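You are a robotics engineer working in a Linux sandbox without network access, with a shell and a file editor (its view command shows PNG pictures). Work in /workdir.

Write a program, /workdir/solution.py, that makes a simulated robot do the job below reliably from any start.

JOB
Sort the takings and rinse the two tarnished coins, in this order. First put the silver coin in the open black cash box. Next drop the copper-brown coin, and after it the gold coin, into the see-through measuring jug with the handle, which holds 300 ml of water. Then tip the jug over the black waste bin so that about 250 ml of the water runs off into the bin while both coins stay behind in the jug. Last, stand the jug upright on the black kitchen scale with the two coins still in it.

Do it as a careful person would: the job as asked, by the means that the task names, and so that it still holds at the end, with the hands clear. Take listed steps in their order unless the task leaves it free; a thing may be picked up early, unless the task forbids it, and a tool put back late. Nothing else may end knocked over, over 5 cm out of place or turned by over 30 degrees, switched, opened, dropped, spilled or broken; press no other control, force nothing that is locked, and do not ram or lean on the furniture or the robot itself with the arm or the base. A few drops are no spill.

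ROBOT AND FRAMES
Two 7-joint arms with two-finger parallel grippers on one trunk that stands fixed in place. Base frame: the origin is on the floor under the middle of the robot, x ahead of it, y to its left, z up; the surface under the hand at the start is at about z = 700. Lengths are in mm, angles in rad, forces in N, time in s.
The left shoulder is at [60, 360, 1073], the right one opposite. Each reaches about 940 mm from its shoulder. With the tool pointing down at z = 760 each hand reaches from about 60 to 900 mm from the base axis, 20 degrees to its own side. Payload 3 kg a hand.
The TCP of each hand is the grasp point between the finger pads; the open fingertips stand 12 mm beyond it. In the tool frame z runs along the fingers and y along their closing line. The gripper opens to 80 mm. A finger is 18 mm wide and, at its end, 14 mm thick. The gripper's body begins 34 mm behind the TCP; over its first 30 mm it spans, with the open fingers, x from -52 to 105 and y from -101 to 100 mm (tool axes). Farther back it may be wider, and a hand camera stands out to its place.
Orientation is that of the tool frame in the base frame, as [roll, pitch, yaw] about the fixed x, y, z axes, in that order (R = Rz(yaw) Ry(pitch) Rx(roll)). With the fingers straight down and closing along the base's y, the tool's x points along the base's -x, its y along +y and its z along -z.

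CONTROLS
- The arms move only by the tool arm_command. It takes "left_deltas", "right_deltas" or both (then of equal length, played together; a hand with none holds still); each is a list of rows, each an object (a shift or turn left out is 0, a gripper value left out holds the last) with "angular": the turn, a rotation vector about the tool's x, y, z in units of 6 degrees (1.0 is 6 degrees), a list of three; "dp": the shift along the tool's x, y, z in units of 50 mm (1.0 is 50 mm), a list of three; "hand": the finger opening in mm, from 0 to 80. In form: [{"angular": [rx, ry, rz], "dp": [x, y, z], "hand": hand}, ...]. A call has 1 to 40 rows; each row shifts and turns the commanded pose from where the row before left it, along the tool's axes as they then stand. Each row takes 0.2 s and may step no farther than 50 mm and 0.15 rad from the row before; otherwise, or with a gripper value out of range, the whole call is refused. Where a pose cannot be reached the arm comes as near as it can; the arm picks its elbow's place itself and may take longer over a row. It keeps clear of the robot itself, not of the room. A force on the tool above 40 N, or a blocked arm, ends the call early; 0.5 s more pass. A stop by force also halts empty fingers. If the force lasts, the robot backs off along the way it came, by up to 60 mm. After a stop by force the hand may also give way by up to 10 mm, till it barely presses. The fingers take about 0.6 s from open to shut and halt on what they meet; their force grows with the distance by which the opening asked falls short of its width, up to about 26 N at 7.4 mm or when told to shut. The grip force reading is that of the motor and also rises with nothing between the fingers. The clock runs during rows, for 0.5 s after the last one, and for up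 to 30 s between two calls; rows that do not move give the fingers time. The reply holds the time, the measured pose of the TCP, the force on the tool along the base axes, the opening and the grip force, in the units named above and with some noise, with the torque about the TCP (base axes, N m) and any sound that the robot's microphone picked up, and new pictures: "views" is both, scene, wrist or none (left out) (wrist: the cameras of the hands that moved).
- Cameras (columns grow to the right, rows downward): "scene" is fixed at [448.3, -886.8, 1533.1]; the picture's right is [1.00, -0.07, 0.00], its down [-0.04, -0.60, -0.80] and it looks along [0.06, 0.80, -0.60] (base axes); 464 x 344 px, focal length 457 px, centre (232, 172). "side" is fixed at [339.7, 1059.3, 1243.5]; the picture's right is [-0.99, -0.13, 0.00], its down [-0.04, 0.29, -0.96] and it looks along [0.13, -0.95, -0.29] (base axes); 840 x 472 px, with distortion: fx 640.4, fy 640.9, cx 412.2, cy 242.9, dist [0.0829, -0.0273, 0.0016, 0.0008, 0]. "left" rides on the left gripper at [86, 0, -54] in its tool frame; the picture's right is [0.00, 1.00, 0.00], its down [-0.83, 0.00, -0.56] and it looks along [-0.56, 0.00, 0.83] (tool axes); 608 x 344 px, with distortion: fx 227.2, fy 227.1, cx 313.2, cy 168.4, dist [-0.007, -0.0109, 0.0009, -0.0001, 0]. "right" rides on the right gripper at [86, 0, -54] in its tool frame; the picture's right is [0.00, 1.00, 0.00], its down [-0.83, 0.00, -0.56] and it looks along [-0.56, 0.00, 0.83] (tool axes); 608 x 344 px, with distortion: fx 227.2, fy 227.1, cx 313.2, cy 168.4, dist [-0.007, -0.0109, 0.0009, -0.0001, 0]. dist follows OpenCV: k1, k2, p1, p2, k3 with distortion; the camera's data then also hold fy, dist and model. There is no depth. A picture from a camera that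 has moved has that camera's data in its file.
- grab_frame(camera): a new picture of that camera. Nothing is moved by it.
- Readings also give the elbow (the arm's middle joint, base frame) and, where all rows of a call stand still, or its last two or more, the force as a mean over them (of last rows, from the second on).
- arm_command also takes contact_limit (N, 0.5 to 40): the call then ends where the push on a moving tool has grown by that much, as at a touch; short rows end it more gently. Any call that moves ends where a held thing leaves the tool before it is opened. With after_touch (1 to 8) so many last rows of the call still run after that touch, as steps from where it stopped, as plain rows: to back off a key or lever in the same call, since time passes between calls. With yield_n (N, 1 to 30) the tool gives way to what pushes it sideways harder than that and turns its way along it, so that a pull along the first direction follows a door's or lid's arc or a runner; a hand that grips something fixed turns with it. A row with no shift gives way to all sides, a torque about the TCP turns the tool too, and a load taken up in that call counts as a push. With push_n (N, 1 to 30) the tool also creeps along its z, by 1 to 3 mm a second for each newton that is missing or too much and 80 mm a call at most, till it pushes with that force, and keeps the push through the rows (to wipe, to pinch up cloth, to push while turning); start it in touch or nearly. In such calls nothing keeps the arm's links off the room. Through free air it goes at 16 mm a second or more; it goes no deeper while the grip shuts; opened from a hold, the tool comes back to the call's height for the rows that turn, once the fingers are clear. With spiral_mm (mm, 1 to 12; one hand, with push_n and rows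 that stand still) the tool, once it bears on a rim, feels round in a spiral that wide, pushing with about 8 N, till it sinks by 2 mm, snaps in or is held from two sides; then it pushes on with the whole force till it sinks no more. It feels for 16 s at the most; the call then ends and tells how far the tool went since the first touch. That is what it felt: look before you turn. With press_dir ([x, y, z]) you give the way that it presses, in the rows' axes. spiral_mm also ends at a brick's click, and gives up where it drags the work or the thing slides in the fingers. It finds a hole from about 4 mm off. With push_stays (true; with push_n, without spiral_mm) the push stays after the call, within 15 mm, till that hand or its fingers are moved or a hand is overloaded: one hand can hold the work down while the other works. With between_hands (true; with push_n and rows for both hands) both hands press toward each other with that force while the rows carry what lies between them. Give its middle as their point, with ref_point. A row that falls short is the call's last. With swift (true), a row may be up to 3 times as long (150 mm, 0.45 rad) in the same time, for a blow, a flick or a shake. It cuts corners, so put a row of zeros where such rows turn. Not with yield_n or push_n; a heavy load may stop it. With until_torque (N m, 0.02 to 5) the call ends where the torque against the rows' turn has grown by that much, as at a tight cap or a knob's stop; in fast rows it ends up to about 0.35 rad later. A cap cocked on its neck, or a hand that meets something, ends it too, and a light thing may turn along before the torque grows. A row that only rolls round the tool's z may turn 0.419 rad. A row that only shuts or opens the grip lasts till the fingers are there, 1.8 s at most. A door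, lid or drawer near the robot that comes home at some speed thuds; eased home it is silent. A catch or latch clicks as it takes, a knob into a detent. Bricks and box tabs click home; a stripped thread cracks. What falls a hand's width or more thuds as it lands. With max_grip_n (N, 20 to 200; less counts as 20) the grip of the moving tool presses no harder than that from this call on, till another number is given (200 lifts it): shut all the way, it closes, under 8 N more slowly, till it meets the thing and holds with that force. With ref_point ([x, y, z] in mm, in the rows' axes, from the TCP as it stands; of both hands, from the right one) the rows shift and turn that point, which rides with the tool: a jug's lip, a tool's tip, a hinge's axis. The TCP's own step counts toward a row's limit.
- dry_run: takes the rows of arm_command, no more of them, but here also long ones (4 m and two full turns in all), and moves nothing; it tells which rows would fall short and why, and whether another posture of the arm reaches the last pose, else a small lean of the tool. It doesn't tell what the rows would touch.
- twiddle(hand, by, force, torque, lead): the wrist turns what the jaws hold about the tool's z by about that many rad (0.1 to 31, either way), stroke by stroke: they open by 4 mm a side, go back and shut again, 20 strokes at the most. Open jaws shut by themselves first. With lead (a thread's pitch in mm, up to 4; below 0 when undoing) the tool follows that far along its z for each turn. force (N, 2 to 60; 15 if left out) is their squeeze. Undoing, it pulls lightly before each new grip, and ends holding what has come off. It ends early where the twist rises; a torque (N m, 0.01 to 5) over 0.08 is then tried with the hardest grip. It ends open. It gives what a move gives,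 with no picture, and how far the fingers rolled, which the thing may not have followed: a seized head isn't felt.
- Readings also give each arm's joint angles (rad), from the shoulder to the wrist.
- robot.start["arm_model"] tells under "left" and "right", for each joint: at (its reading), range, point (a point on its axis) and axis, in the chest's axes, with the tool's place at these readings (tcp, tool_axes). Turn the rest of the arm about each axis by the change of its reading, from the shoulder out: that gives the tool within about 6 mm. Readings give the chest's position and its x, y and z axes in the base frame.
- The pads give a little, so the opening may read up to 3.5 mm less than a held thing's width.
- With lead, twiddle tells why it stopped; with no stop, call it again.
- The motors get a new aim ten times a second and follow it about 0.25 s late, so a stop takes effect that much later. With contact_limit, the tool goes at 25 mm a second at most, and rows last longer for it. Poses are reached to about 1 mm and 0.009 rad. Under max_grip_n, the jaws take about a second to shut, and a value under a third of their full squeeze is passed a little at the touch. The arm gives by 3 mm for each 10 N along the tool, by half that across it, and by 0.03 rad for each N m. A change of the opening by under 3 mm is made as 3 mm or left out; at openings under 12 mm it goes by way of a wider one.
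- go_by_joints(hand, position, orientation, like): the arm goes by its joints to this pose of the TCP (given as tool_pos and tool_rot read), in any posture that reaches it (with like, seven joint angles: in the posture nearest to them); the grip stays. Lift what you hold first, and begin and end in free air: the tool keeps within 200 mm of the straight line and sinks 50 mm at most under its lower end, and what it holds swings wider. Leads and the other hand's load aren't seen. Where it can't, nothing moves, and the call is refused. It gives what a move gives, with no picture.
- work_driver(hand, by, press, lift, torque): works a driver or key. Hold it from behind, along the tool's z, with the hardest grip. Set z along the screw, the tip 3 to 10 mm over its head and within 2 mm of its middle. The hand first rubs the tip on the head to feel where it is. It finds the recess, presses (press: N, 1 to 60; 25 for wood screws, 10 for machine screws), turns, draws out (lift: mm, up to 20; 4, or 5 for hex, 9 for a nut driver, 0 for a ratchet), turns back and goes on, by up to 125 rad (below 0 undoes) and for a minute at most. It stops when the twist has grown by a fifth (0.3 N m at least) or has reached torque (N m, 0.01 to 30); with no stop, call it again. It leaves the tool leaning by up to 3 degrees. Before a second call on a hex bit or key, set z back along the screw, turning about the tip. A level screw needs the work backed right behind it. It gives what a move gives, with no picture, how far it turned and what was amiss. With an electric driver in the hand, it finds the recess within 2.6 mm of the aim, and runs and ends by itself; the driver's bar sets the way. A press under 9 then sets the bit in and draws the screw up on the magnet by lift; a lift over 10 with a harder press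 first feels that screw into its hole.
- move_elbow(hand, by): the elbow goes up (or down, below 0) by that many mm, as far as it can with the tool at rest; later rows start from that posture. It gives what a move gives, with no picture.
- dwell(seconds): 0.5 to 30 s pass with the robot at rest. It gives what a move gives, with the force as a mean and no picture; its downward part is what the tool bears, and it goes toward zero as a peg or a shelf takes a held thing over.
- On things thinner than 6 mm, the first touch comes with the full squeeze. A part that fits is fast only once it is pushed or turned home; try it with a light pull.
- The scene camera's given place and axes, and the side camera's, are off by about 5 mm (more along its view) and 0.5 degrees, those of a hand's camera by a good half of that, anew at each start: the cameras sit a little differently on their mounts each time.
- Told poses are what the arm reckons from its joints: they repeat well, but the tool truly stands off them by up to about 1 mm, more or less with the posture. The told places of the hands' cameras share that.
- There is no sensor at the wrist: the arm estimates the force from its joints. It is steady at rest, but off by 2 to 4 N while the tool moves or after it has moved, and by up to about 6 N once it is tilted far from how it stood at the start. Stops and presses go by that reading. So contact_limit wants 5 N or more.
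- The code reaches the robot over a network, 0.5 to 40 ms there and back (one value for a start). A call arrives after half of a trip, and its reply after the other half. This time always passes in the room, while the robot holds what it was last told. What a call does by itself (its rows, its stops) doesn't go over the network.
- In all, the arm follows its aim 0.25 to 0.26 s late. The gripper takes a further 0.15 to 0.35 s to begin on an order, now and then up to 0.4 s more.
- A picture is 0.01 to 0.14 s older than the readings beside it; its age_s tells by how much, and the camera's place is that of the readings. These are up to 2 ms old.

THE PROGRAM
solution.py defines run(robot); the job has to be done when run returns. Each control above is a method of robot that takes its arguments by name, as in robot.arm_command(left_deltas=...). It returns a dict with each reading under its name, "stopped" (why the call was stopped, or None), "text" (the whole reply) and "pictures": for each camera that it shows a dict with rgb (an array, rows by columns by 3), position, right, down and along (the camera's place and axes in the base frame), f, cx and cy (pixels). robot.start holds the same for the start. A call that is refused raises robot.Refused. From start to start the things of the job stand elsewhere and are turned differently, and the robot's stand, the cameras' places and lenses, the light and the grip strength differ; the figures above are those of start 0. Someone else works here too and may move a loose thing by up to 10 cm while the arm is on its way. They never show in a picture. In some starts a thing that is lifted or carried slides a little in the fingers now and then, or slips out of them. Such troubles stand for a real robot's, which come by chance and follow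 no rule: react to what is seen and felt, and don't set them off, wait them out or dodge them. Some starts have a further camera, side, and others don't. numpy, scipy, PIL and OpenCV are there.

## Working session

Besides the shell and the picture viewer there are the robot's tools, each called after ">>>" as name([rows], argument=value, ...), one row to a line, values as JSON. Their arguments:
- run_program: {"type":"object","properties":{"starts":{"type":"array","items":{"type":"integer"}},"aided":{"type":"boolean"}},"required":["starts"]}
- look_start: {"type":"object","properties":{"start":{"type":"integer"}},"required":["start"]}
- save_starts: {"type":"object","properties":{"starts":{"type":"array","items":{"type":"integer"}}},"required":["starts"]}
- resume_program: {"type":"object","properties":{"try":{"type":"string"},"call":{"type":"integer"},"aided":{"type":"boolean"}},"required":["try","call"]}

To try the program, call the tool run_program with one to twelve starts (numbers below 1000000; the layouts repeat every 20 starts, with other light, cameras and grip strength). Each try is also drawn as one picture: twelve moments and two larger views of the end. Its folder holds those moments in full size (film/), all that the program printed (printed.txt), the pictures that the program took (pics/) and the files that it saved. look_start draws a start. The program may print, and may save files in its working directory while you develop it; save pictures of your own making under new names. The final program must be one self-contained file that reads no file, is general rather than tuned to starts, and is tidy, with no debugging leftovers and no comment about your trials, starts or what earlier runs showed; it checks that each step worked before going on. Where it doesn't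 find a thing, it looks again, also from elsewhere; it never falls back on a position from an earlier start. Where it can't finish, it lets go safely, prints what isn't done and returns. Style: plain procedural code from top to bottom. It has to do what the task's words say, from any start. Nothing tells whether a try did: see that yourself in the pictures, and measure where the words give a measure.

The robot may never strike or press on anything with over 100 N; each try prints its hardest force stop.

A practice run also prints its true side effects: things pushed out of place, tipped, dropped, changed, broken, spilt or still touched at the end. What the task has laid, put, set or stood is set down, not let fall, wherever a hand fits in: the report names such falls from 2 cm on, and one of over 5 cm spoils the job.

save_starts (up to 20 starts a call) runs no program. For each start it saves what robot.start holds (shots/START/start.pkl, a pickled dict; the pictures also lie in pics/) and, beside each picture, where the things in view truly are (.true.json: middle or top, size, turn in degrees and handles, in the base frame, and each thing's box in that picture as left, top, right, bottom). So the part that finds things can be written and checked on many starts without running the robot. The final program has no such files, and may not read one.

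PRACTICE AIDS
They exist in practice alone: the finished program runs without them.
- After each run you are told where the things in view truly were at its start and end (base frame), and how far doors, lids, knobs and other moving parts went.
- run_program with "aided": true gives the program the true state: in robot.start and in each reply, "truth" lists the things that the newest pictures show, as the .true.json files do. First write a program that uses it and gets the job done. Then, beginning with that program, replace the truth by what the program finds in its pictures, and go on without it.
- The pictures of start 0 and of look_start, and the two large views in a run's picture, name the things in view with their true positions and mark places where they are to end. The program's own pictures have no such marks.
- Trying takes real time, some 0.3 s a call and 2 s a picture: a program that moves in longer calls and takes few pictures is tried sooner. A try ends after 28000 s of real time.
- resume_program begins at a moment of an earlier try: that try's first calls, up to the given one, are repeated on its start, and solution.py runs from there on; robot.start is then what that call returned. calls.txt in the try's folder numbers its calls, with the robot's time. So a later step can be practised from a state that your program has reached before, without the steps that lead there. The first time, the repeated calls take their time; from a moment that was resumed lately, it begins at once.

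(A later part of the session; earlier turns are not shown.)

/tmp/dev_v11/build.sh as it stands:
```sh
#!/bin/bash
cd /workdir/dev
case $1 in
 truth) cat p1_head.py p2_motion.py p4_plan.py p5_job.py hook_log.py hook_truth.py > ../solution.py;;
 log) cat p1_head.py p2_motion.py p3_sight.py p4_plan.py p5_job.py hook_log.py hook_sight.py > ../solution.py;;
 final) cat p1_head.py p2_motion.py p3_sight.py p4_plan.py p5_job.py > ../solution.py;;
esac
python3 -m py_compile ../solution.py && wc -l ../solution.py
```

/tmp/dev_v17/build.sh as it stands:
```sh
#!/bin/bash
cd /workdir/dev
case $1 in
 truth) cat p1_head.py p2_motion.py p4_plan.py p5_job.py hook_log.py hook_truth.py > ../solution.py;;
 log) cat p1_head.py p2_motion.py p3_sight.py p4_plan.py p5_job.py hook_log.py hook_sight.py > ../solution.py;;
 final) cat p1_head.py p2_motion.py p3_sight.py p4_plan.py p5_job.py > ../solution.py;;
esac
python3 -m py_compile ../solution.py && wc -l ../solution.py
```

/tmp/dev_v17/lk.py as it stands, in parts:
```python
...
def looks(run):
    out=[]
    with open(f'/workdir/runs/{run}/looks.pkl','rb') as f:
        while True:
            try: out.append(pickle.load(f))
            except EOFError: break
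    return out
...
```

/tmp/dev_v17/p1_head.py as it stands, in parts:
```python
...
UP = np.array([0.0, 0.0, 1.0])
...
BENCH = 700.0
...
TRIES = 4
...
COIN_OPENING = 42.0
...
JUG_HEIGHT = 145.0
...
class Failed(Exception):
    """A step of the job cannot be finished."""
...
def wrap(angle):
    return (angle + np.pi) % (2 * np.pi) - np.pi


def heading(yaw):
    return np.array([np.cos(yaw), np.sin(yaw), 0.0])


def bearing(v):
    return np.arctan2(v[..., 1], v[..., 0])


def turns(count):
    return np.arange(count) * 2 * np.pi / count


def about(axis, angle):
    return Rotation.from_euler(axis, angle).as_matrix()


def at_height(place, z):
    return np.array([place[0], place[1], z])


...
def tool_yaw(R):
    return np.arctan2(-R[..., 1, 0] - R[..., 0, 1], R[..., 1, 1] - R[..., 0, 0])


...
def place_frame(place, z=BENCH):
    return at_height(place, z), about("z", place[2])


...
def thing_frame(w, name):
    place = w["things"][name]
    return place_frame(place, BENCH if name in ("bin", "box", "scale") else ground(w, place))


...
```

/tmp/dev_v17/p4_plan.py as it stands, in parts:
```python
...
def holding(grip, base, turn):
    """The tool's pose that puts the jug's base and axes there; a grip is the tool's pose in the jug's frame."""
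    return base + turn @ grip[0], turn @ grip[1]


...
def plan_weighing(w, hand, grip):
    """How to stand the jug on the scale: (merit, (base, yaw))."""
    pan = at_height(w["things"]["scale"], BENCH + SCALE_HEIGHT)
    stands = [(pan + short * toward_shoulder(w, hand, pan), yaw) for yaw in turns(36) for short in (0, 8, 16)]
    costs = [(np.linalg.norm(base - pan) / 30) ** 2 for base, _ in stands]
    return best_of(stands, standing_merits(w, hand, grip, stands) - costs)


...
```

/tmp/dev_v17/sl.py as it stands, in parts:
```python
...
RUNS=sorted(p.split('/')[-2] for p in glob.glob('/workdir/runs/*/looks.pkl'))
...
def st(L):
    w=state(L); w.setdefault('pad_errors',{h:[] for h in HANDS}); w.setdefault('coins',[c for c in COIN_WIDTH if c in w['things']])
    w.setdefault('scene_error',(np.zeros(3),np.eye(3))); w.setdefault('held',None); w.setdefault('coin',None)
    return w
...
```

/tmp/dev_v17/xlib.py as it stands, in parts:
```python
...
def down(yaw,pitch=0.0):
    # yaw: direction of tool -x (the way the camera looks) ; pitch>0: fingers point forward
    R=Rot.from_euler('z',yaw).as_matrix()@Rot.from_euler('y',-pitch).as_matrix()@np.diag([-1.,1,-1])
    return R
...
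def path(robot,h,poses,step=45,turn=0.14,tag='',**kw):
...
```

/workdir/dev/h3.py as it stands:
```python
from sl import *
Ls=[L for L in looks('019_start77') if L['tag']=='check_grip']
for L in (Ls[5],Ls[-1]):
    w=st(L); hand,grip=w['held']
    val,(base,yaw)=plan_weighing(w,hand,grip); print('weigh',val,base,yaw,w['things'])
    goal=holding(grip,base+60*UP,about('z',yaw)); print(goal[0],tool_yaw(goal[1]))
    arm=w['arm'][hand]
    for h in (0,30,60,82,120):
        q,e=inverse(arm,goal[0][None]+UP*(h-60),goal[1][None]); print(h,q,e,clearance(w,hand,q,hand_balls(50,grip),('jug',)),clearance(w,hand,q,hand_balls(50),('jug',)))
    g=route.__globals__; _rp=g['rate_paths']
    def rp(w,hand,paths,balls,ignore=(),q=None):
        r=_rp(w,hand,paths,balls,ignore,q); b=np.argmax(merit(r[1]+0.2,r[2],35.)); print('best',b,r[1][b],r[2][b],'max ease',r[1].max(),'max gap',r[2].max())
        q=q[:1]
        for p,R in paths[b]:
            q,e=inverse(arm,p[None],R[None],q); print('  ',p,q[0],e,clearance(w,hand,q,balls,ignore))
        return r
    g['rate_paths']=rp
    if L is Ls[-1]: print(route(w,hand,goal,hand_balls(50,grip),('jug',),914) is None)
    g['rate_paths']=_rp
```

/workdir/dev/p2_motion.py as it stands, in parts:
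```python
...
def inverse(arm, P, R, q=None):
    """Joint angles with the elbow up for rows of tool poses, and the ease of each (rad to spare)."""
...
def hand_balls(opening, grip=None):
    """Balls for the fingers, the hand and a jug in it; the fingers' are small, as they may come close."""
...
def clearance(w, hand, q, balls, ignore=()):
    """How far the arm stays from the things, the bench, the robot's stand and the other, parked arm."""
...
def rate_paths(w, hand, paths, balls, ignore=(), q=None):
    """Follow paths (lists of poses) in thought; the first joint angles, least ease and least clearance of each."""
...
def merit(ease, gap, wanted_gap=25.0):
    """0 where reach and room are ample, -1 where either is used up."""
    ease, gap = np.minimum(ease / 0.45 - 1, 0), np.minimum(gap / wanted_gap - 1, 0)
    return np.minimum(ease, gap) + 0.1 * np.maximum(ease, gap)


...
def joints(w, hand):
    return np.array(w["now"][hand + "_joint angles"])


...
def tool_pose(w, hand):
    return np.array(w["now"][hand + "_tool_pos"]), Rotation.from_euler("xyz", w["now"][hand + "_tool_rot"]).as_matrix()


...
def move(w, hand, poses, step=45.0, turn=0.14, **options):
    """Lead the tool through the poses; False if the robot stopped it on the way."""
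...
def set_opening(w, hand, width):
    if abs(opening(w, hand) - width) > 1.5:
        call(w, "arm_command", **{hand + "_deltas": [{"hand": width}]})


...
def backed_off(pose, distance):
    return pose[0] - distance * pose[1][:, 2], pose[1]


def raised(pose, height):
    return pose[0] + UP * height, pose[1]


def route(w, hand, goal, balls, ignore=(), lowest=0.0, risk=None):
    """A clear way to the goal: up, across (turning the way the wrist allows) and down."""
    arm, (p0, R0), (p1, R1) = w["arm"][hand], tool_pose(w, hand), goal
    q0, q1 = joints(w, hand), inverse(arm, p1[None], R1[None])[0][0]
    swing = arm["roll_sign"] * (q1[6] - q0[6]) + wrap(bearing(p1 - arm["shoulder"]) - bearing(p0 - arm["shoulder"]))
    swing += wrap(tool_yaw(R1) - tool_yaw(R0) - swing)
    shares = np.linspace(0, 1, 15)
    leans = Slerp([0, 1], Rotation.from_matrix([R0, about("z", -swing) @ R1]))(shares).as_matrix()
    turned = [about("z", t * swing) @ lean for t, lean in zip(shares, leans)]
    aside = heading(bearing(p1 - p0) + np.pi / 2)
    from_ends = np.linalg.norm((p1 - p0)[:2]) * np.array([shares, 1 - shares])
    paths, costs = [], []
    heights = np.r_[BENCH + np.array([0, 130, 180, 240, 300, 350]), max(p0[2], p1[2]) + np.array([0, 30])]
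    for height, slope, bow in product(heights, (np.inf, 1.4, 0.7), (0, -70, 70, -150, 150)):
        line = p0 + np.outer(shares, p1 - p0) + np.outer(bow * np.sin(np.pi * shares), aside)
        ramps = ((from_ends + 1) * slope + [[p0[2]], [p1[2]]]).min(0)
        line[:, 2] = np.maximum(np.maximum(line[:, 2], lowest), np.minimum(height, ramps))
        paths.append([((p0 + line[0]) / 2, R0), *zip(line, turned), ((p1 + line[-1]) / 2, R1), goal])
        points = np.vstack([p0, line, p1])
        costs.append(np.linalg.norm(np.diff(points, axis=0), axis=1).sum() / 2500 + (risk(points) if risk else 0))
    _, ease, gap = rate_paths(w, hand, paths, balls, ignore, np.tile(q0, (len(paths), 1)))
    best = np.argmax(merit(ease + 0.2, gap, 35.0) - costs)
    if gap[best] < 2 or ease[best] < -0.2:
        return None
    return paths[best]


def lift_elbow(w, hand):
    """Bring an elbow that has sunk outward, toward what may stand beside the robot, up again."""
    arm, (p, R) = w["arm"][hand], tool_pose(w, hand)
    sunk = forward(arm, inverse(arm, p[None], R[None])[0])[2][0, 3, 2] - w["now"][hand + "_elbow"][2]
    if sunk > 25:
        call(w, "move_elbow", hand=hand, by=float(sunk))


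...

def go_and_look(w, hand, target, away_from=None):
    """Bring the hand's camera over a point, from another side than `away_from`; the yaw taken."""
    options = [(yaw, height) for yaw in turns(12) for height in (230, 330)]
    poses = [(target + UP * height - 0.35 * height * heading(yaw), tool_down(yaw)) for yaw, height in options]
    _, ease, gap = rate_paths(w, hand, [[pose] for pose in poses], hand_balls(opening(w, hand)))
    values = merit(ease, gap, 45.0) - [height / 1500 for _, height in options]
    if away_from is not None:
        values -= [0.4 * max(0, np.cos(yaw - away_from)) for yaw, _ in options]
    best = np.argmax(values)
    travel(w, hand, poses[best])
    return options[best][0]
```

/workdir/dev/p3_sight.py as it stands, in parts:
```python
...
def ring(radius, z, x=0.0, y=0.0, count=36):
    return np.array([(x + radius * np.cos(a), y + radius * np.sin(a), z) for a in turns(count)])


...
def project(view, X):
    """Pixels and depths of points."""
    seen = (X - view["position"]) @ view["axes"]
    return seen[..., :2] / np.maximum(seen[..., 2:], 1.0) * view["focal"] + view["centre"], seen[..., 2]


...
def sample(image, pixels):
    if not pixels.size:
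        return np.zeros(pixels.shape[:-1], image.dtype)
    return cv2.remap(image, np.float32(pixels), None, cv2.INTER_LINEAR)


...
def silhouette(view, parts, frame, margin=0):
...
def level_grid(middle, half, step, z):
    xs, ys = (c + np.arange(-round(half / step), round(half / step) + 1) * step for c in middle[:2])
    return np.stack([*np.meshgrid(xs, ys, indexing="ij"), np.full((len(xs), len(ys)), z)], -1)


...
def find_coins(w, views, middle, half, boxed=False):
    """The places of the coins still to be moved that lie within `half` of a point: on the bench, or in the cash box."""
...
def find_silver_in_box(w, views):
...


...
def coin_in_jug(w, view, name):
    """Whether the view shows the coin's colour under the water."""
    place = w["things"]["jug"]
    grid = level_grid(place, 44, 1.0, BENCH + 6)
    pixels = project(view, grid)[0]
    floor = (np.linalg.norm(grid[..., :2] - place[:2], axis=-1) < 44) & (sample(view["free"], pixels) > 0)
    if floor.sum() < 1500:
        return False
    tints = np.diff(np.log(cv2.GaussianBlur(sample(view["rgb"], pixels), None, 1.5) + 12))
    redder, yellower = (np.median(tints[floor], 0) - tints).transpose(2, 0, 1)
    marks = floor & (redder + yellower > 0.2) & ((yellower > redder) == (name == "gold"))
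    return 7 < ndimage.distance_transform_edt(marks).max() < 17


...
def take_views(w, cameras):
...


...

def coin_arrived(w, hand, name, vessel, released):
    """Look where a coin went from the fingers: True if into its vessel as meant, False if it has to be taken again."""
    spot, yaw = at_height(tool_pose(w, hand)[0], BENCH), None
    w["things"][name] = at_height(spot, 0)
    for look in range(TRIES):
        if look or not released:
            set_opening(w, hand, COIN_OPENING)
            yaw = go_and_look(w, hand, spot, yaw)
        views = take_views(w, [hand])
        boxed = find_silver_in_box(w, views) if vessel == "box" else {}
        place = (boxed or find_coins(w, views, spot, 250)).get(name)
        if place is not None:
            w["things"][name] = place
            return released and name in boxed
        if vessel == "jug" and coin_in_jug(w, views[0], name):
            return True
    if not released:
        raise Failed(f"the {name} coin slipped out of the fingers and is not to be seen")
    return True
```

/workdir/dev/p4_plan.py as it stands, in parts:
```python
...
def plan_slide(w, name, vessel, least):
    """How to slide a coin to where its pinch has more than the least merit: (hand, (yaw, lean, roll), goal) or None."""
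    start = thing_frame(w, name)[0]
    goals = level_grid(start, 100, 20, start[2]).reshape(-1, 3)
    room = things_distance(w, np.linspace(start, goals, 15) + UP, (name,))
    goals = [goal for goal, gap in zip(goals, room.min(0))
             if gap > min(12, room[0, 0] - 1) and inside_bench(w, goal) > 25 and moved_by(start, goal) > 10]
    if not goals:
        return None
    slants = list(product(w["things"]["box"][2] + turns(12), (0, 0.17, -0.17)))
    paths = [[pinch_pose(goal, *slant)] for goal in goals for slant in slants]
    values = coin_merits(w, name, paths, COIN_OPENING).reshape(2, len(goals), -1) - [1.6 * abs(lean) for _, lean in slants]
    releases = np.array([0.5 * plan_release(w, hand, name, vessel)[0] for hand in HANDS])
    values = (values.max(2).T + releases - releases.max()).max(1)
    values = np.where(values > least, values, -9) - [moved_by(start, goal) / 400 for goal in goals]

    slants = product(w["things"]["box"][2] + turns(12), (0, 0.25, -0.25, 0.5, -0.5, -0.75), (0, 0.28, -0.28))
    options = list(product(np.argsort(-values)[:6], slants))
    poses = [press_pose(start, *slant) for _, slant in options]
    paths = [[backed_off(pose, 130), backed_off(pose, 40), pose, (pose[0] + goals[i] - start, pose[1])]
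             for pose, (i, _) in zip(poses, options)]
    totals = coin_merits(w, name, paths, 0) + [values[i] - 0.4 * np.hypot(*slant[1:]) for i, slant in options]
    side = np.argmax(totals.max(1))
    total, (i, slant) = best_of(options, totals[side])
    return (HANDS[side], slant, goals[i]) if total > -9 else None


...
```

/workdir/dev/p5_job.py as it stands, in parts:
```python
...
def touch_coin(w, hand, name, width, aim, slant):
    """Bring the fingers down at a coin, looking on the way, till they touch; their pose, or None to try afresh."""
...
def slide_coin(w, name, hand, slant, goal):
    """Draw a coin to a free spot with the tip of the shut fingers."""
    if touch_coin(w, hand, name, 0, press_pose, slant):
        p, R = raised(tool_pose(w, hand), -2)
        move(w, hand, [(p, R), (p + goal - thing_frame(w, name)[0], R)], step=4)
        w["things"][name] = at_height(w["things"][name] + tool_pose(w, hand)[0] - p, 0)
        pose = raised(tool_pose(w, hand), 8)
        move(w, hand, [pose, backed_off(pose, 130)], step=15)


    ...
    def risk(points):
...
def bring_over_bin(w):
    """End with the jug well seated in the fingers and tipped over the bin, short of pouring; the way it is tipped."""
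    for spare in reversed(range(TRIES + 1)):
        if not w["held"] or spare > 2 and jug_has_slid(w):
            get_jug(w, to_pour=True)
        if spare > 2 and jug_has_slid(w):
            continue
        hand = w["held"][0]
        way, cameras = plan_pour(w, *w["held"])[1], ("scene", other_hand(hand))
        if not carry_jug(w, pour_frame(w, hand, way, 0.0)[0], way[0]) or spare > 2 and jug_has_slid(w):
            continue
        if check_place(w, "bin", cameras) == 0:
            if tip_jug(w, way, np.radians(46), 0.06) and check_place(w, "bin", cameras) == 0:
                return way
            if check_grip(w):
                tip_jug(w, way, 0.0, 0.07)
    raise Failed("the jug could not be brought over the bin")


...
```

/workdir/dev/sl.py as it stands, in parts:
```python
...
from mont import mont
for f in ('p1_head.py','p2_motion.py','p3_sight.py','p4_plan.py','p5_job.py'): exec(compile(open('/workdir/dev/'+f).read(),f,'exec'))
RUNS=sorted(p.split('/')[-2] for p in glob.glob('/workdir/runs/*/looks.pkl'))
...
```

View /workdir/v/a.png

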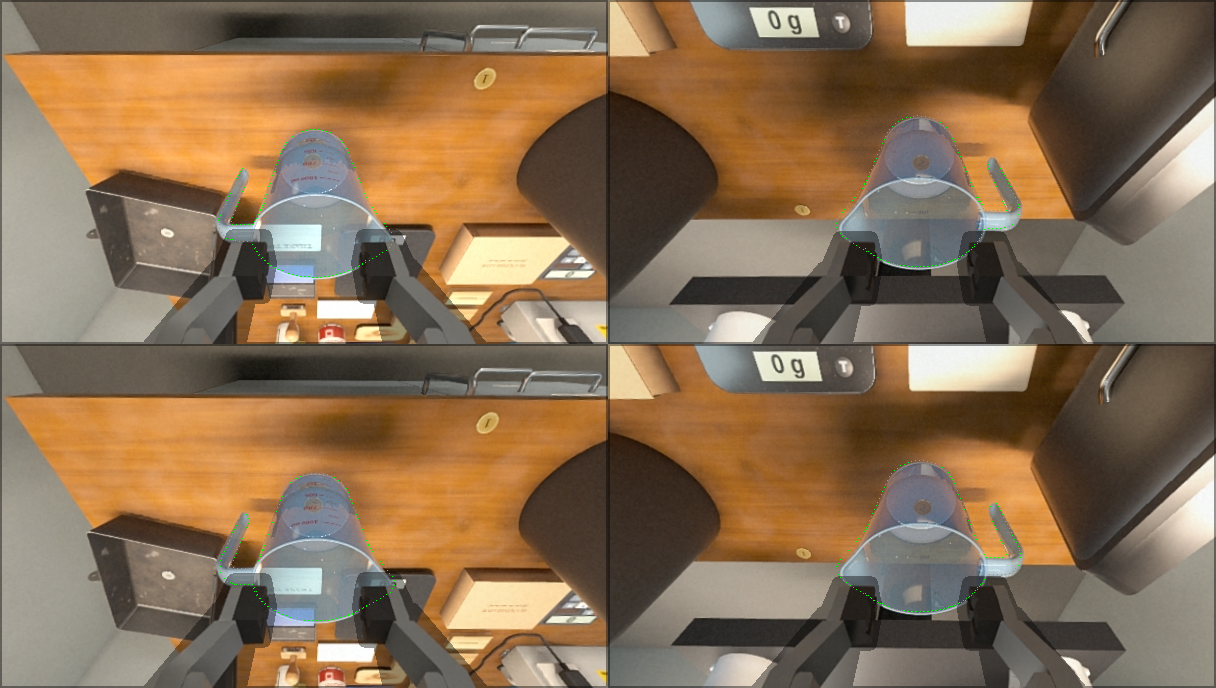

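```bash
cd /workdir/dev; python3 - <<'E'
s=open('p3_sight.py').read()
s=s.replace('''    """Whether the view shows the coin's colour under the water."""
    place = w["things"]["jug"]
    grid = level_grid(place, 44, 1.0, BENCH + 6)
    pixels = project(view, grid)[0]
    floor = (np.linalg.norm(grid[..., :2] - place[:2], axis=-1) < 44) & (sample(view["free"], pixels) > 0)
''','''    """Whether the view through the jug's mouth shows the coin's colour under the water."""
    place = w["things"]["jug"]
    grid = level_grid(place, 44, 1.0, BENCH + 6)
    pixels = project(view, grid)[0]
    mouth = view["free"] & silhouette(view, [ring(57, JUG_HEIGHT)], place_frame(place))
    floor = (np.linalg.norm(grid[..., :2] - place[:2], axis=-1) < 44) & (sample(mouth, pixels) > 0)
''')
a=s.index("def coin_arrived")
s=s[:a]+'''def coin_arrived(w, hand, name, vessel, released):
    """Look where a coin went from the fingers: True if into its vessel as meant, False if it has to be taken again."""
    spot = at_height(tool_pose(w, hand)[0], BENCH)
    w["things"][name], yaws = at_height(spot, 0), [None, None]
    for look in range(2 * TRIES - 3):
        if look or not released:
            set_opening(w, hand, COIN_OPENING)
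            target, slant = (thing_frame(w, vessel)[0], -0.1) if look % 2 else (spot, 0.35)
            yaws[look % 2] = go_and_look(w, hand, target, slant, yaws[look % 2])
        views = take_views(w, [hand])
        boxed = find_silver_in_box(w, views) if vessel == "box" else {}
        place = (boxed or find_coins(w, views, spot, 250)).get(name)
        if place is not None:
            w["things"][name] = place
            return released and name in boxed
        if vessel == "jug" and coin_in_jug(w, views[0], name):
            return True
    if released or vessel == "jug" and np.linalg.norm((spot - w["things"]["jug"])[:2]) < 35:
        return True
    raise Failed(f"the {name} coin slipped out of the fingers and is not to be seen")


'''
s=s.replace("range(2 * TRIES - 3)","range(TRIES + 1)")
open('p3_sight.py','w').write(s)

s=open('p2_motion.py').read()
s=s.replace('''def go_and_look(w, hand, target, away_from=None):
    """Bring the hand's camera over a point, from another side than `away_from`; the yaw taken."""''','''def go_and_look(w, hand, target, slant, away_from):
    """Bring the hand over a point at a slant, from another side than the yaw `away_from`; the yaw taken."""''')
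s=s.replace("target + UP * height - 0.35 * height * heading(yaw)","target + height * (UP - slant * heading(yaw))")
a=s.index("def route("); b=s.index("def lift_elbow")
s=s[:a]+'''def step_aside(w, hand, pose, balls, ignore):
    """The pose itself, or one a little aside if something overhangs it."""
    shifts = [np.zeros(3), *(45 * heading(yaw) for yaw in turns(12))]
    paths = [[(pose[0] + share * shift + UP * up, pose[1]) for share, up in ((0.5, 0), (1, 0), (1, 40), (1, 80), (1, 120))]
             for shift in shifts]
    gaps = np.minimum(rate_paths(w, hand, paths, balls, ignore)[2], 25) - [10 * shift.any() for shift in shifts]
    return pose[0] + shifts[np.argmax(gaps)], pose[1]


def route(w, hand, goal, balls, ignore=(), lowest=0.0, risk=None):
    """A clear way to the goal: up, across (turning the way the wrist allows) and down."""
    arm, ends = w["arm"][hand], (tool_pose(w, hand), goal)
    (p0, R0), (p1, R1) = (step_aside(w, hand, end, balls, ignore) if end[0][2] < lowest else end for end in ends)
    q0, q1 = joints(w, hand), inverse(arm, p1[None], R1[None])[0][0]
    swing = arm["roll_sign"] * (q1[6] - q0[6]) + wrap(bearing(p1 - arm["shoulder"]) - bearing(p0 - arm["shoulder"]))
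    swing += wrap(tool_yaw(R1) - tool_yaw(R0) - swing)
    shares = np.linspace(0, 1, 15)
    leans = Slerp([0, 1], Rotation.from_matrix([R0, about("z", -swing) @ R1]))(shares).as_matrix()
    turned = [about("z", t * swing) @ lean for t, lean in zip(shares, leans)]
    aside = heading(bearing(p1 - p0) + np.pi / 2)
    from_ends = np.linalg.norm((p1 - p0)[:2]) * np.array([shares, 1 - shares])
    paths, costs = [], []
    heights = np.r_[BENCH + np.array([0, 130, 180, 240, 300, 350]), max(p0[2], p1[2]) + np.array([0, 30])]
    for height, slope, bow in product(heights, (np.inf, 1.4, 0.7), (0, -70, 70, -150, 150)):
        line = p0 + np.outer(shares, p1 - p0) + np.outer(bow * np.sin(np.pi * shares), aside)
        ramps = ((from_ends + 1) * slope + [[p0[2]], [p1[2]]]).min(0)
        line[:, 2] = np.maximum(np.maximum(line[:, 2], lowest), np.minimum(height, ramps))
        paths.append([(p0, R0), ((p0 + line[0]) / 2, R0), *zip(line, turned), ((p1 + line[-1]) / 2, R1), (p1, R1), goal])
        points = np.vstack([p0, line, p1])
        costs.append(np.linalg.norm(np.diff(points, axis=0), axis=1).sum() / 2500 + (risk(points) if risk else 0))
    _, ease, gap = rate_paths(w, hand, [path[1:] for path in paths], balls, ignore, np.tile(q0, (len(paths), 1)))
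    clear = (gap > min(2, clearance(w, hand, q0[None], balls, ignore)[0] - 2)) & (ease > -0.2)
    return paths[np.argmax(merit(ease + 0.2, gap, 35.0) - costs + 9 * clear)] if clear.any() else None


'''+s[b:]
open('p2_motion.py','w').write(s)

s=open('p4_plan.py').read()
s=s.replace('''    paths = [[backed_off(pose, 130), backed_off(pose, 40), pose, (pose[0] + goals[i] - start, pose[1])]
             for pose, (i, _) in zip(poses, options)]
''','''    paths = [[backed_off((p + share * (goals[i] - start), R), back)
              for share, back in ((0, 130), (0, 40), (0, 0), (1, 0), (0.75, 33), (0.5, 65))]
             for (p, R), (i, _) in zip(poses, options)]
''')
open('p4_plan.py','w').write(s)

s=open('p5_job.py').read()
s=s.replace('''    if touch_coin(w, hand, name, 0, press_pose, slant):
        p, R = raised(tool_pose(w, hand), -2)
''','''    pose = touch_coin(w, hand, name, 0, press_pose, slant)
    if pose:
        p, R = raised(tool_pose(w, hand), -2)
''')
s=s.replace('''        pose = raised(tool_pose(w, hand), 8)
        move(w, hand, [pose, backed_off(pose, 130)], step=15)
''','''        move(w, hand, [raised(tool_pose(w, hand), 8), backed_off(pose, 130)], step=15)
''')
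open('p5_job.py','w').write(s)
E
python3 h3.py | tail -24; cat > h5.py <<'E'
from sl import *
n=0
for run in RUNS:
  for L in looks(run):
    if L['tag'] not in('coin_arrived','check_arrival','arrived') or L['name']=='silver': continue
    w=st(L); v=views(L,w=w)[0]
    t=L['raw'].get(L['name']); inj=t and np.linalg.norm(np.array(t['centre'][:2])-w['things']['jug'][:2])<48
    r=coin_in_jug(w,v,L['name']); n+=1
    other=coin_in_jug(w,v,'gold') if L['name']=='copper' else False
    if r!=inj or other: print(run,L['name'],r,inj,other,tool_pose(w,v['camera'])[0][:2]-w['things']['jug'][:2])
print(n)
E
python3 h5.py
```

```text
weigh -1.0387146738374018 [877.37   7.93 718.  ] 2.792526803190927 {'bin': array([894.31, 382.99,   0.  ]), 'jug': array([601.62,  84.96,   1.08]), 'scale': array([892.06,   1.6 ,   3.93]), 'box': array([ 542.91, -167.37,   -0.94])}
[804.55  34.43 893.17] 1.221730476396031
0 [[ 0.45  1.31 -0.11  0.58  0.11  1.22  1.61]] [0.11] [-3.99] [74.79]
30 [[ 0.45  1.24 -0.12  0.62  0.11  1.25  1.61]] [0.15] [26.] [76.49]
60 [[ 0.45  1.21 -0.11  0.6   0.11  1.3   1.61]] [0.13] [56.] [86.6]
82 [[ 0.45  1.21 -0.11  0.55  0.1   1.35  1.61]] [0.08] [78.01] [98.2]
120 [[ 0.44  1.2  -0.08  0.47  0.08  1.44  1.62]] [-0.] [116.13] [123.12]
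weigh -0.071111111111112 [883.86   4.89 718.  ] 2.617993877991494 {'bin': array([893.22, 382.52,   0.  ]), 'jug': array([602.48,  82.24,   1.08]), 'scale': array([891.21,   1.72,   3.93]), 'box': array([ 541.86, -165.  ,   -0.95])}
[816.31  43.89 892.  ] 1.0471975511965974
0 [[ 0.44  1.14 -0.09  0.93  0.13  0.91  1.39]] [0.46] [-4.] [78.65]
30 [[ 0.44  1.08 -0.09  0.95  0.13  0.94  1.39]] [0.48] [26.] [79.67]
60 [[ 0.44  1.04 -0.09  0.95  0.12  0.98  1.39]] [0.48] [56.] [88.95]
82 [[ 0.44  1.01 -0.09  0.95  0.11  1.02  1.39]] [0.48] [78.] [100.]
120 [[ 0.44  0.98 -0.09  0.91  0.1   1.09  1.4 ]] [0.44] [116.] [124.92]
best 5 0.9514899458560394 22.760351989831634 max ease 1.0319881258043857 max gap 22.760351989831634
019_start78 copper False True False [-89.9   -2.68]
019_start78 copper False True False [70.   -2.78]
019_start78 copper False True False [-90.3   -2.18]
019_start78 copper False True False [71.3  -2.28]
73Traceback (most recent call last):
  File "/workdir/dev/h3.py", line 18, in <module>
    if L is Ls[-1]: print(route(w,hand,goal,hand_balls(50,grip),('jug',),914) is None)
                          ~~~~~^^^^^^^^^^^^^^^^^^^^^^^^^^^^^^^^^^^^^^^^^^^^^^
  File "p2_motion.py", line 214, in route
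    (p0, R0), (p1, R1) = (step_aside(w, hand, end, balls, ignore) if end[0][2] < lowest else end for end in ends)
    ^^^^^^^^^^^^^^^^^^
  File "p2_motion.py", line 214, in <genexpr>
    (p0, R0), (p1, R1) = (step_aside(w, hand, end, balls, ignore) if end[0][2] < lowest else end for end in ends)
                          ~~~~~~~~~~^^^^^^^^^^^^^^^^^^^^^^^^^^^^^
  File "p2_motion.py", line 207, in step_aside
    gaps = np.minimum(rate_paths(w, hand, paths, balls, ignore)[2], 25) - [10 * shift.any() for shift in shifts]
                      ~~~~~~~~~~^^^^^^^^^^^^^^^^^^^^^^^^^^^^^^^
  File "/workdir/dev/h3.py", line 13, in rp
    q=q[:1]
      ~^^^^
TypeError: 'NoneType' object is not subscriptable
```

```bash
cd /workdir/dev; python3 - <<'E'
s=open('p2_motion.py').read()
s=s.replace('''    (p0, R0), (p1, R1) = (step_aside(w, hand, end, balls, ignore) if end[0][2] < lowest else end for end in ends)
''','''    (p0, R0), (p1, R1) = (step_aside(w, hand, end, balls) if w["held"] and end[0][2] < lowest else end for end in ends)
''')
s=s.replace('''def step_aside(w, hand, pose, balls, ignore):
    """The pose itself, or one a little aside if something overhangs it."""''','''def step_aside(w, hand, pose, balls):
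    """This pose of the hand with the jug, or one a little aside if something overhangs the jug there."""''')
s=s.replace("rate_paths(w, hand, paths, balls, ignore)[2], 25)","rate_paths(w, hand, paths, balls, (\"jug\",))[2], 25)")
open('p2_motion.py','w').write(s)
E
cat > h3.py <<'E'
from sl import *
Ls=[L for L in looks('019_start77') if L['tag']=='check_grip']
w=st(Ls[-1]); hand,grip=w['held']
val,(base,yaw)=plan_weighing(w,hand,grip)
goal=holding(grip,base+60*UP,about('z',yaw)); t=time.time()
path=route(w,hand,goal,hand_balls(50,grip),('jug',),914); print(time.time()-t,tool_pose(w,hand)[0])
for p,R in path:
    q,e=inverse(w['arm'][hand],p[None],R[None]); print(p,e,clearance(w,hand,q,hand_balls(50,grip),('jug',)))
E
python3 h3.py; ./build.sh log
```

```text
0.47024035453796387 [638.9 151.5 859.5]
[616.4  190.47 859.5 ] [0.95] [41.65]
[616.4  190.47 890.75] [0.97] [37.53]
[616.4  190.47 922.  ] [0.98] [39.81]
[639.89 192.56 922.  ] [1.05] [36.78]
[662.92 194.02 922.  ] [1.09] [43.5]
[685.05 194.26 922.  ] [1.1] [63.36]
[705.88 192.72 922.  ] [1.1] [55.64]
[725.09 188.98 922.  ] [1.11] [49.28]
[742.43 182.68 922.  ] [1.12] [46.76]
[757.75 173.63 922.  ] [1.07] [48.58]
[770.99 161.74 922.  ] [1.] [55.05]
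[782.21 147.1  922.  ] [0.93] [66.27]
[791.55 129.9  922.  ] [0.86] [82.03]
[799.28 110.49 922.  ] [0.79] [86.11]
[805.71  89.32 922.  ] [0.7] [86.07]
[811.24  66.92 922.  ] [0.6] [86.04]
[816.31  43.89 922.  ] [0.47] [86.]
[816.31  43.89 907.  ] [0.48] [71.]
[816.31  43.89 892.  ] [0.48] [56.]
[816.31  43.89 892.  ] [0.48] [56.]
1541 ../solution.py
```

>>> run_program(starts=[77,78,82,84,86,90], aided=true)

```text
start 77: the program ran to its end; ended at 274 s after 179 calls; force stops 0; side effects: none; picture: runs/020_start77/film.png
truly, at the start (base frame, mm): coin middle [515.0, 161.0, 701.0], turned 92.0 degrees; cash box middle [541.0, -168.0, 726.0], turned -54.0 degrees; coin middle [416.0, 36.0, 701.0], turned 104.0 degrees; measuring jug middle [609.0, 100.0, 772.0], turned 61.0 degrees; coin middle [675.0, 315.0, 701.0], turned -135.0 degrees; waste bin middle [891.0, 382.0, 835.0], turned -135.0 degrees; kitchen scale pan top [890.0, 1.0, 718.0], turned -135.0 degrees
truly, at the end (base frame, mm): coin middle [524.0, -181.0, 705.0], turned 136.0 degrees; cash box middle [541.0, -168.0, 727.0], turned -54.0 degrees; coin middle [895.0, -16.0, 723.0], turned -176.0 degrees; measuring jug middle [861.0, 13.0, 790.0], turned 162.0 degrees; coin middle [906.0, 7.0, 723.0], turned 125.0 degrees; waste bin middle [891.0, 382.0, 835.0], turned -135.0 degrees; kitchen scale pan top [890.0, 1.0, 718.0], turned -135.0 degrees
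truly, parts that move: cash box lid turns from 0 (shut) to 105 (open) degrees: 105 at the start, 105 to 105 on the way, 105 at the end; kitchen scale tare button slides from 0 (shut) to 2 (open) mm: -0 at the start, -0 to -0 on the way, -0 at the end; cash box key turns from 0 (shut) to 90 (open) degrees: 0 at the start, 0 to 0 on the way, 0 at the end; cupboard door turns from 0 (shut) to 110 (open) degrees: 0 at the start, 0 to 0 on the way, 0 at the end; mailer lid turns from 0 (shut) to 125 (open) degrees: -0 at the start, -0 to -0 on the way, -0 at the end; point key slides from 0 (shut) to 2 (open) mm: -0 at the start, -0 to -0 on the way, -0 at the end; top drawer slides from 0 (shut) to 380 (open) mm: 0 at the start, 0 to 0 on the way, 0 at the end
Done: the silver coin into the cash box
Done: the copper coin into the jug
Done: the gold coin into the jug
Done: pouring the water off
Held up: there is no clear way for the jug.
Done: the jug onto the scale

start 78: the program ran to its end; ended at 650 s after 496 calls; force stops 0; side effects: none; picture: runs/020_start78/film.png
truly, at the start (base frame, mm): coin middle [398.0, -128.0, 701.0], turned 34.0 degrees; cash box middle [672.0, -305.0, 726.0], turned -17.0 degrees; coin middle [392.0, -188.0, 701.0], turned -120.0 degrees; measuring jug middle [520.0, -65.0, 772.0], turned -90.0 degrees; coin middle [405.0, 150.0, 701.0], turned -90.0 degrees; waste bin middle [510.0, 350.0, 835.0], turned -90.0 degrees; kitchen scale pan top [778.0, 80.0, 718.0], turned -90.0 degrees; cash box lid middle [711.0, -181.0, 834.0], turned to 105.0 degrees (shut 0.0, open 105.0)
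truly, at the end (base frame, mm): coin middle [670.0, -316.0, 705.0], turned 67.0 degrees; cash box middle [672.0, -305.0, 727.0], turned -17.0 degrees; coin middle [799.0, 51.0, 723.0], turned 23.0 degrees; measuring jug middle [787.0, 95.0, 790.0], turned 77.0 degrees; coin middle [775.0, 47.0, 723.0], turned 175.0 degrees; waste bin middle [510.0, 350.0, 835.0], turned -90.0 degrees; kitchen scale pan top [778.0, 80.0, 718.0], turned -90.0 degrees
truly, parts that move: cash box lid turns from 0 (shut) to 105 (open) degrees: 105 at the start, 105 to 105 on the way, 105 at the end; kitchen scale tare button slides from 0 (shut) to 2 (open) mm: -0 at the start, -0 to -0 on the way, -0 at the end; cash box key turns from 0 (shut) to 90 (open) degrees: 0 at the start, 0 to 0 on the way, 0 at the end; cupboard door turns from 0 (shut) to 110 (open) degrees: 0 at the start, 0 to 0 on the way, 0 at the end; mailer lid turns from 0 (shut) to 125 (open) degrees: -0 at the start, -0 to -0 on the way, -0 at the end; equals key slides from 0 (shut) to 2 (open) mm: -0 at the start, -0 to -0 on the way, -0 at the end; plus key slides from 0 (shut) to 2 (open) mm: -0 at the start, -0 to -0 on the way, -0 at the end; minus key slides from 0 (shut) to 2 (open) mm: -0 at the start, -0 to -0 on the way, -0 at the end
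Done: the silver coin into the cash box
Held up: the copper is not where it was.
Held up: the copper coin could not be picked up.
Done: the copper coin into the jug
Done: the gold coin into the jug
Done: pouring the water off
Done: the jug onto the scale

start 82: the program ran to its end; ended at 213 s after 147 calls; force stops 0; side effects: none; picture: runs/020_start82/film.png
truly, at the start (base frame, mm): coin middle [449.0, 88.0, 701.0], turned -135.0 degrees; cash box middle [595.0, -269.0, 726.0], turned 144.0 degrees; coin middle [420.0, 54.0, 701.0], turned 37.0 degrees; measuring jug middle [561.0, 37.0, 772.0], turned -35.0 degrees; coin middle [656.0, 313.0, 701.0], turned -118.0 degrees; waste bin middle [891.0, 382.0, 835.0], turned -135.0 degrees; kitchen scale pan top [890.0, 1.0, 718.0], turned -135.0 degrees
truly, at the end (base frame, mm): coin middle [606.0, -248.0, 705.0], turned 144.0 degrees; cash box middle [595.0, -269.0, 727.0], turned 144.0 degrees; coin middle [906.0, 0.0, 723.0], turned 161.0 degrees; measuring jug middle [859.0, 13.0, 790.0], turned 158.0 degrees; coin middle [907.0, -2.0, 725.0], turned 89.0 degrees; waste bin middle [891.0, 382.0, 835.0], turned -135.0 degrees; kitchen scale pan top [890.0, 1.0, 718.0], turned -135.0 degrees
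truly, parts that move: cash box lid turns from 0 (shut) to 105 (open) degrees: 105 at the start, 105 to 105 on the way, 105 at the end; cash box key turns from 0 (shut) to 90 (open) degrees: 0 at the start, 0 to 0 on the way, 0 at the end; kitchen scale tare button slides from 0 (shut) to 2 (open) mm: -0 at the start, -0 to -0 on the way, -0 at the end; cupboard door turns from 0 (shut) to 110 (open) degrees: 0 at the start, 0 to 0 on the way, 0 at the end; mailer lid turns from 0 (shut) to 125 (open) degrees: -0 at the start, -0 to -0 on the way, -0 at the end; point key slides from 0 (shut) to 2 (open) mm: -0 at the start, -0 to -0 on the way, -0 at the end; top drawer slides from 0 (shut) to 380 (open) mm: 0 at the start, 0 to 0 on the way, 0 at the end
Done: the silver coin into the cash box
Done: the copper coin into the jug
Done: the gold coin into the jug
Done: pouring the water off
Done: the jug onto the scale

start 84: the program ran to its end; ended at 315 s after 193 calls; force stops 0; side effects: none; picture: runs/020_start84/film.png
truly, at the start (base frame, mm): coin middle [447.0, 167.0, 701.0], turned -174.0 degrees; cash box middle [602.0, -239.0, 726.0], turned -23.0 degrees; coin middle [334.0, 40.0, 701.0], turned 114.0 degrees; measuring jug middle [560.0, 107.0, 772.0], turned 134.0 degrees; coin middle [640.0, 350.0, 701.0], turned -135.0 degrees; waste bin middle [856.0, 417.0, 835.0], turned -135.0 degrees; kitchen scale pan top [854.0, 37.0, 718.0], turned -135.0 degrees
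truly, at the end (base frame, mm): coin middle [596.0, -256.0, 705.0], turned -58.0 degrees; cash box middle [602.0, -239.0, 727.0], turned -23.0 degrees; coin middle [860.0, 2.0, 723.0], turned 33.0 degrees; measuring jug middle [843.0, 47.0, 790.0], turned 128.0 degrees; coin middle [881.0, 15.0, 723.0], turned 68.0 degrees; waste bin middle [856.0, 417.0, 835.0], turned -135.0 degrees; kitchen scale pan top [854.0, 37.0, 718.0], turned -135.0 degrees
truly, parts that move: cash box lid turns from 0 (shut) to 105 (open) degrees: 105 at the start, 105 to 105 on the way, 105 at the end; glass cleaner trigger turns from 0 (shut) to 20 (open) degrees: -0 at the start, -0 to -0 on the way, -0 at the end; kitchen scale tare button slides from 0 (shut) to 2 (open) mm: -0 at the start, -0 to -0 on the way, -0 at the end; cupboard door turns from 0 (shut) to 110 (open) degrees: 0 at the start, 0 to 0 on the way, 0 at the end; cash box key turns from 0 (shut) to 90 (open) degrees: 0 at the start, 0 to 0 on the way, 0 at the end; mailer lid turns from 0 (shut) to 125 (open) degrees: -0 at the start, -0 to -0 on the way, -0 at the end; equals key slides from 0 (shut) to 2 (open) mm: -0 at the start, -0 to -0 on the way, -0 at the end; point key slides from 0 (shut) to 2 (open) mm: -0 at the start, -0 to -0 on the way, -0 at the end
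Done: the silver coin into the cash box
Done: the copper coin into the jug
Done: the gold coin into the jug
Held up: the jug slipped out of the fingers.
Done: pouring the water off
Done: the jug onto the scale

start 86: the program ran to its end; ended at 222 s after 136 calls; force stops 0; side effects: none; picture: runs/020_start86/film.png
truly, at the start (base frame, mm): coin middle [447.0, -190.0, 701.0], turned 32.0 degrees; cash box middle [803.0, -319.0, 726.0], turned 9.0 degrees; coin middle [455.0, -300.0, 701.0], turned -90.0 degrees; measuring jug middle [553.0, -127.0, 772.0], turned -65.0 degrees; coin middle [455.0, 100.0, 701.0], turned -90.0 degrees; waste bin middle [560.0, 300.0, 835.0], turned -90.0 degrees; kitchen scale pan top [828.0, 30.0, 718.0], turned -90.0 degrees
truly, at the end (base frame, mm): coin middle [814.0, -349.0, 705.0], turned 124.0 degrees; cash box middle [803.0, -319.0, 727.0], turned 9.0 degrees; coin middle [863.0, 21.0, 723.0], turned 116.0 degrees; measuring jug middle [826.0, 49.0, 790.0], turned 116.0 degrees; coin middle [847.0, 3.0, 723.0], turned -158.0 degrees; waste bin middle [560.0, 300.0, 835.0], turned -90.0 degrees; kitchen scale pan top [828.0, 30.0, 718.0], turned -90.0 degrees
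truly, parts that move: cash box lid turns from 0 (shut) to 105 (open) degrees: 105 at the start, 105 to 105 on the way, 105 at the end; kitchen scale tare button slides from 0 (shut) to 2 (open) mm: -0 at the start, -0 to -0 on the way, -0 at the end; cupboard door turns from 0 (shut) to 110 (open) degrees: 0 at the start, 0 to 0 on the way, 0 at the end; cash box key turns from 0 (shut) to 90 (open) degrees: 0 at the start, 0 to 0 on the way, 0 at the end; glass cleaner trigger turns from 0 (shut) to 20 (open) degrees: -0 at the start, -0 to -0 on the way, -0 at the end; mailer lid turns from 0 (shut) to 125 (open) degrees: -0 at the start, -0 to -0 on the way, -0 at the end; minus key slides from 0 (shut) to 2 (open) mm: -0 at the start, -0 to -0 on the way, -0 at the end; times key slides from 0 (shut) to 2 (open) mm: -0 at the start, -0 to -0 on the way, -0 at the end
Done: the silver coin into the cash box
Done: the copper coin into the jug
Done: the gold coin into the jug
Done: pouring the water off
Done: the jug onto the scale

start 90: the program ran to its end; ended at 313 s after 195 calls; force stops 0; side effects: none; picture: runs/020_start90/film.png
truly, at the start (base frame, mm): coin middle [410.0, -107.0, 701.0], turned 115.0 degrees; cash box middle [730.0, -303.0, 726.0], turned 31.0 degrees; coin middle [411.0, -187.0, 701.0], turned -161.0 degrees; measuring jug middle [520.0, -65.0, 772.0], turned -90.0 degrees; coin middle [405.0, 150.0, 701.0], turned -90.0 degrees; waste bin middle [510.0, 350.0, 835.0], turned -90.0 degrees; kitchen scale pan top [778.0, 80.0, 718.0], turned -90.0 degrees
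truly, at the end (base frame, mm): coin middle [743.0, -329.0, 705.0], turned -156.0 degrees; cash box middle [730.0, -303.0, 727.0], turned 31.0 degrees; coin middle [784.0, 48.0, 723.0], turned -85.0 degrees; measuring jug middle [785.0, 96.0, 790.0], turned 76.0 degrees; coin middle [760.0, 54.0, 723.0], turned -88.0 degrees; waste bin middle [510.0, 350.0, 835.0], turned -90.0 degrees; kitchen scale pan top [778.0, 80.0, 718.0], turned -90.0 degrees
truly, parts that move: cash box lid turns from 0 (shut) to 105 (open) degrees: 105 at the start, 105 to 105 on the way, 105 at the end; kitchen scale tare button slides from 0 (shut) to 2 (open) mm: -0 at the start, -0 to -0 on the way, -0 at the end; cupboard door turns from 0 (shut) to 110 (open) degrees: 0 at the start, 0 to 0 on the way, 0 at the end; cash box key turns from 0 (shut) to 90 (open) degrees: 0 at the start, 0 to 0 on the way, 0 at the end; glass cleaner trigger turns from 0 (shut) to 20 (open) degrees: -0 at the start, -0 to -0 on the way, -0 at the end; mailer lid turns from 0 (shut) to 125 (open) degrees: -0 at the start, -0 to -0 on the way, -0 at the end; equals key slides from 0 (shut) to 2 (open) mm: -0 at the start, -0 to -0 on the way, -0 at the end; plus key slides from 0 (shut) to 2 (open) mm: -0 at the start, -0 to -0 on the way, -0 at the end
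Done: the silver coin into the cash box
Done: the copper coin into the jug
Done: the gold coin into the jug
Done: pouring the water off
Done: the jug onto the scale
```

```bash
cd /workdir/dev; python3 sumr.py 020 | cut -c1-230
```

```text
== 020_start77 done 5 calls/time ['179', '274.0'] ['Held up: there is no clear way for the jug.']
    check gold 91.8 gold e0.5 y0
== 020_start78 done 5 calls/time ['496', '649.5'] ['Held up: the copper is not where it was.', 'Held up: the copper coin could not be picked up.']
    446 563.0 move<deliver_coin<move_coin<run right 5 [517.6, -39.3, 860.7] [-3.142, 0.004, -1.304] F [0.6, -2.2,  |  stopped in row 5 (right hand): the held thing left the tool; the commanded pose is now the measured
    arrived gold released False -> True calls 6 [523.0, -32.0, 706.0]
== 020_start82 done 5 calls/time ['147', '212.6'] []
    52 75.8 move<reach<deliver_coin<move_coin right 12 [418.9, 52.6, 925.9] [3.14, 0.098, -3.14] F [0.1, -0.7, -1. |  stopped in row 7 (right hand): the held thing left the tool; the commanded pose is now the measured
    arrived copper released False -> False calls 3 [415.0, 53.0, 746.0] copper e36.4 y0 BAD
    check copper 1.3 copper e37.3 y0 BAD
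    check copper 0.5 copper e37.7 y0 BAD
    70 96.2 move<reach<deliver_coin<move_coin right 11 [529.1, 50.6, 941.1] [-3.142, 0.028, 2.874] F [-1.0, -1.7,  |  stopped in row 11 (right hand): the held thing left the tool; the commanded pose is now the measure
    arrived copper released False -> True calls 5 [563.0, 56.0, 705.0]
== 020_start84 done 5 calls/time ['193', '315.1'] ['Held up: the jug slipped out of the fingers.']
    53 78.2 move<pick_up_coin<move_coin<run right 4 [332.9, 38.5, 749.0] [3.135, -0.003, 1.044] F [0.5, -0.9, 1.4] |  stopped in row 3 (right hand): the held thing left the tool; the commanded pose is now the measured
    arrived copper released False -> False calls 3 [332.0, 39.0, 701.0] copper e1.5 y0
    70 110.6 move<reach<deliver_coin<move_coin right 30 [423.4, 60.3, 891.0] [-3.142, 0.002, -0.558] F [0.8, -0.9, |  stopped in row 13 (right hand): the held thing left the tool; the commanded pose is now the measure
    arrived copper released False -> False calls 3 [415.0, 59.0, 701.0] copper e0.3 y0
    89 136.8 move<reach<deliver_coin<move_coin right 13 [558.0, 93.4, 942.1] [-3.14, 0.0, -2.873] F [0.1, -0.9, 0. |  stopped in row 13 (right hand): the held thing left the tool; the commanded pose is now the measure
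    arrived copper released False -> True calls 5 [555.0, 92.0, 705.0]
    133 205.2 move<reach<carry_jug<bring_over_bin left 27 [547.3, 166.7, 917.8] [3.135, 0.002, 1.108] F [-2.2, 0.5 |  stopped in row 6 (left hand): the held thing left the tool; the commanded pose is now the measured 
    grip [-11.8  -0.    0.4] centre [593. 144. 874.] yaw 153 tilt 1.7 true ([528.0, 201.0, 773.0], 94.0, 1)
    grip LOST
== 020_start86 done 5 calls/time ['136', '221.5'] []
    grip [ 0.5 -0.   6.4] centre [827.  41. 851.] yaw 110 tilt 0.2 true ([826.0, 42.0, 851.0], 116.0, 0)
== 020_start90 done 5 calls/time ['195', '313.5'] []
    33 50.2 move<deliver_coin<move_coin<run right 23 [560.4, -288.6, 940.5] [-3.136, 0.002, -1.115] F [-1.6, -0.4, |  stopped in row 3 (right hand): the held thing left the tool; the commanded pose is now the measured
    arrived silver released False -> False calls 3 [541.0, -279.0, 701.0] silver e1.8 y0
    66 108.7 move<reach<deliver_coin<move_coin right 14 [512.5, -332.9, 779.7] [3.14, -0.003, -2.768] F [-0.9, 1.7 |  stopped in row 6 (right hand): the held thing left the tool; the commanded pose is now the measured
    arrived silver released False -> False calls 3 [481.0, -302.0, 746.0] silver e29.7 y0 BAD
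    check silver 2.8 silver e26.9 y0 BAD
    check silver 0.5 silver e27.3 y0 BAD
```

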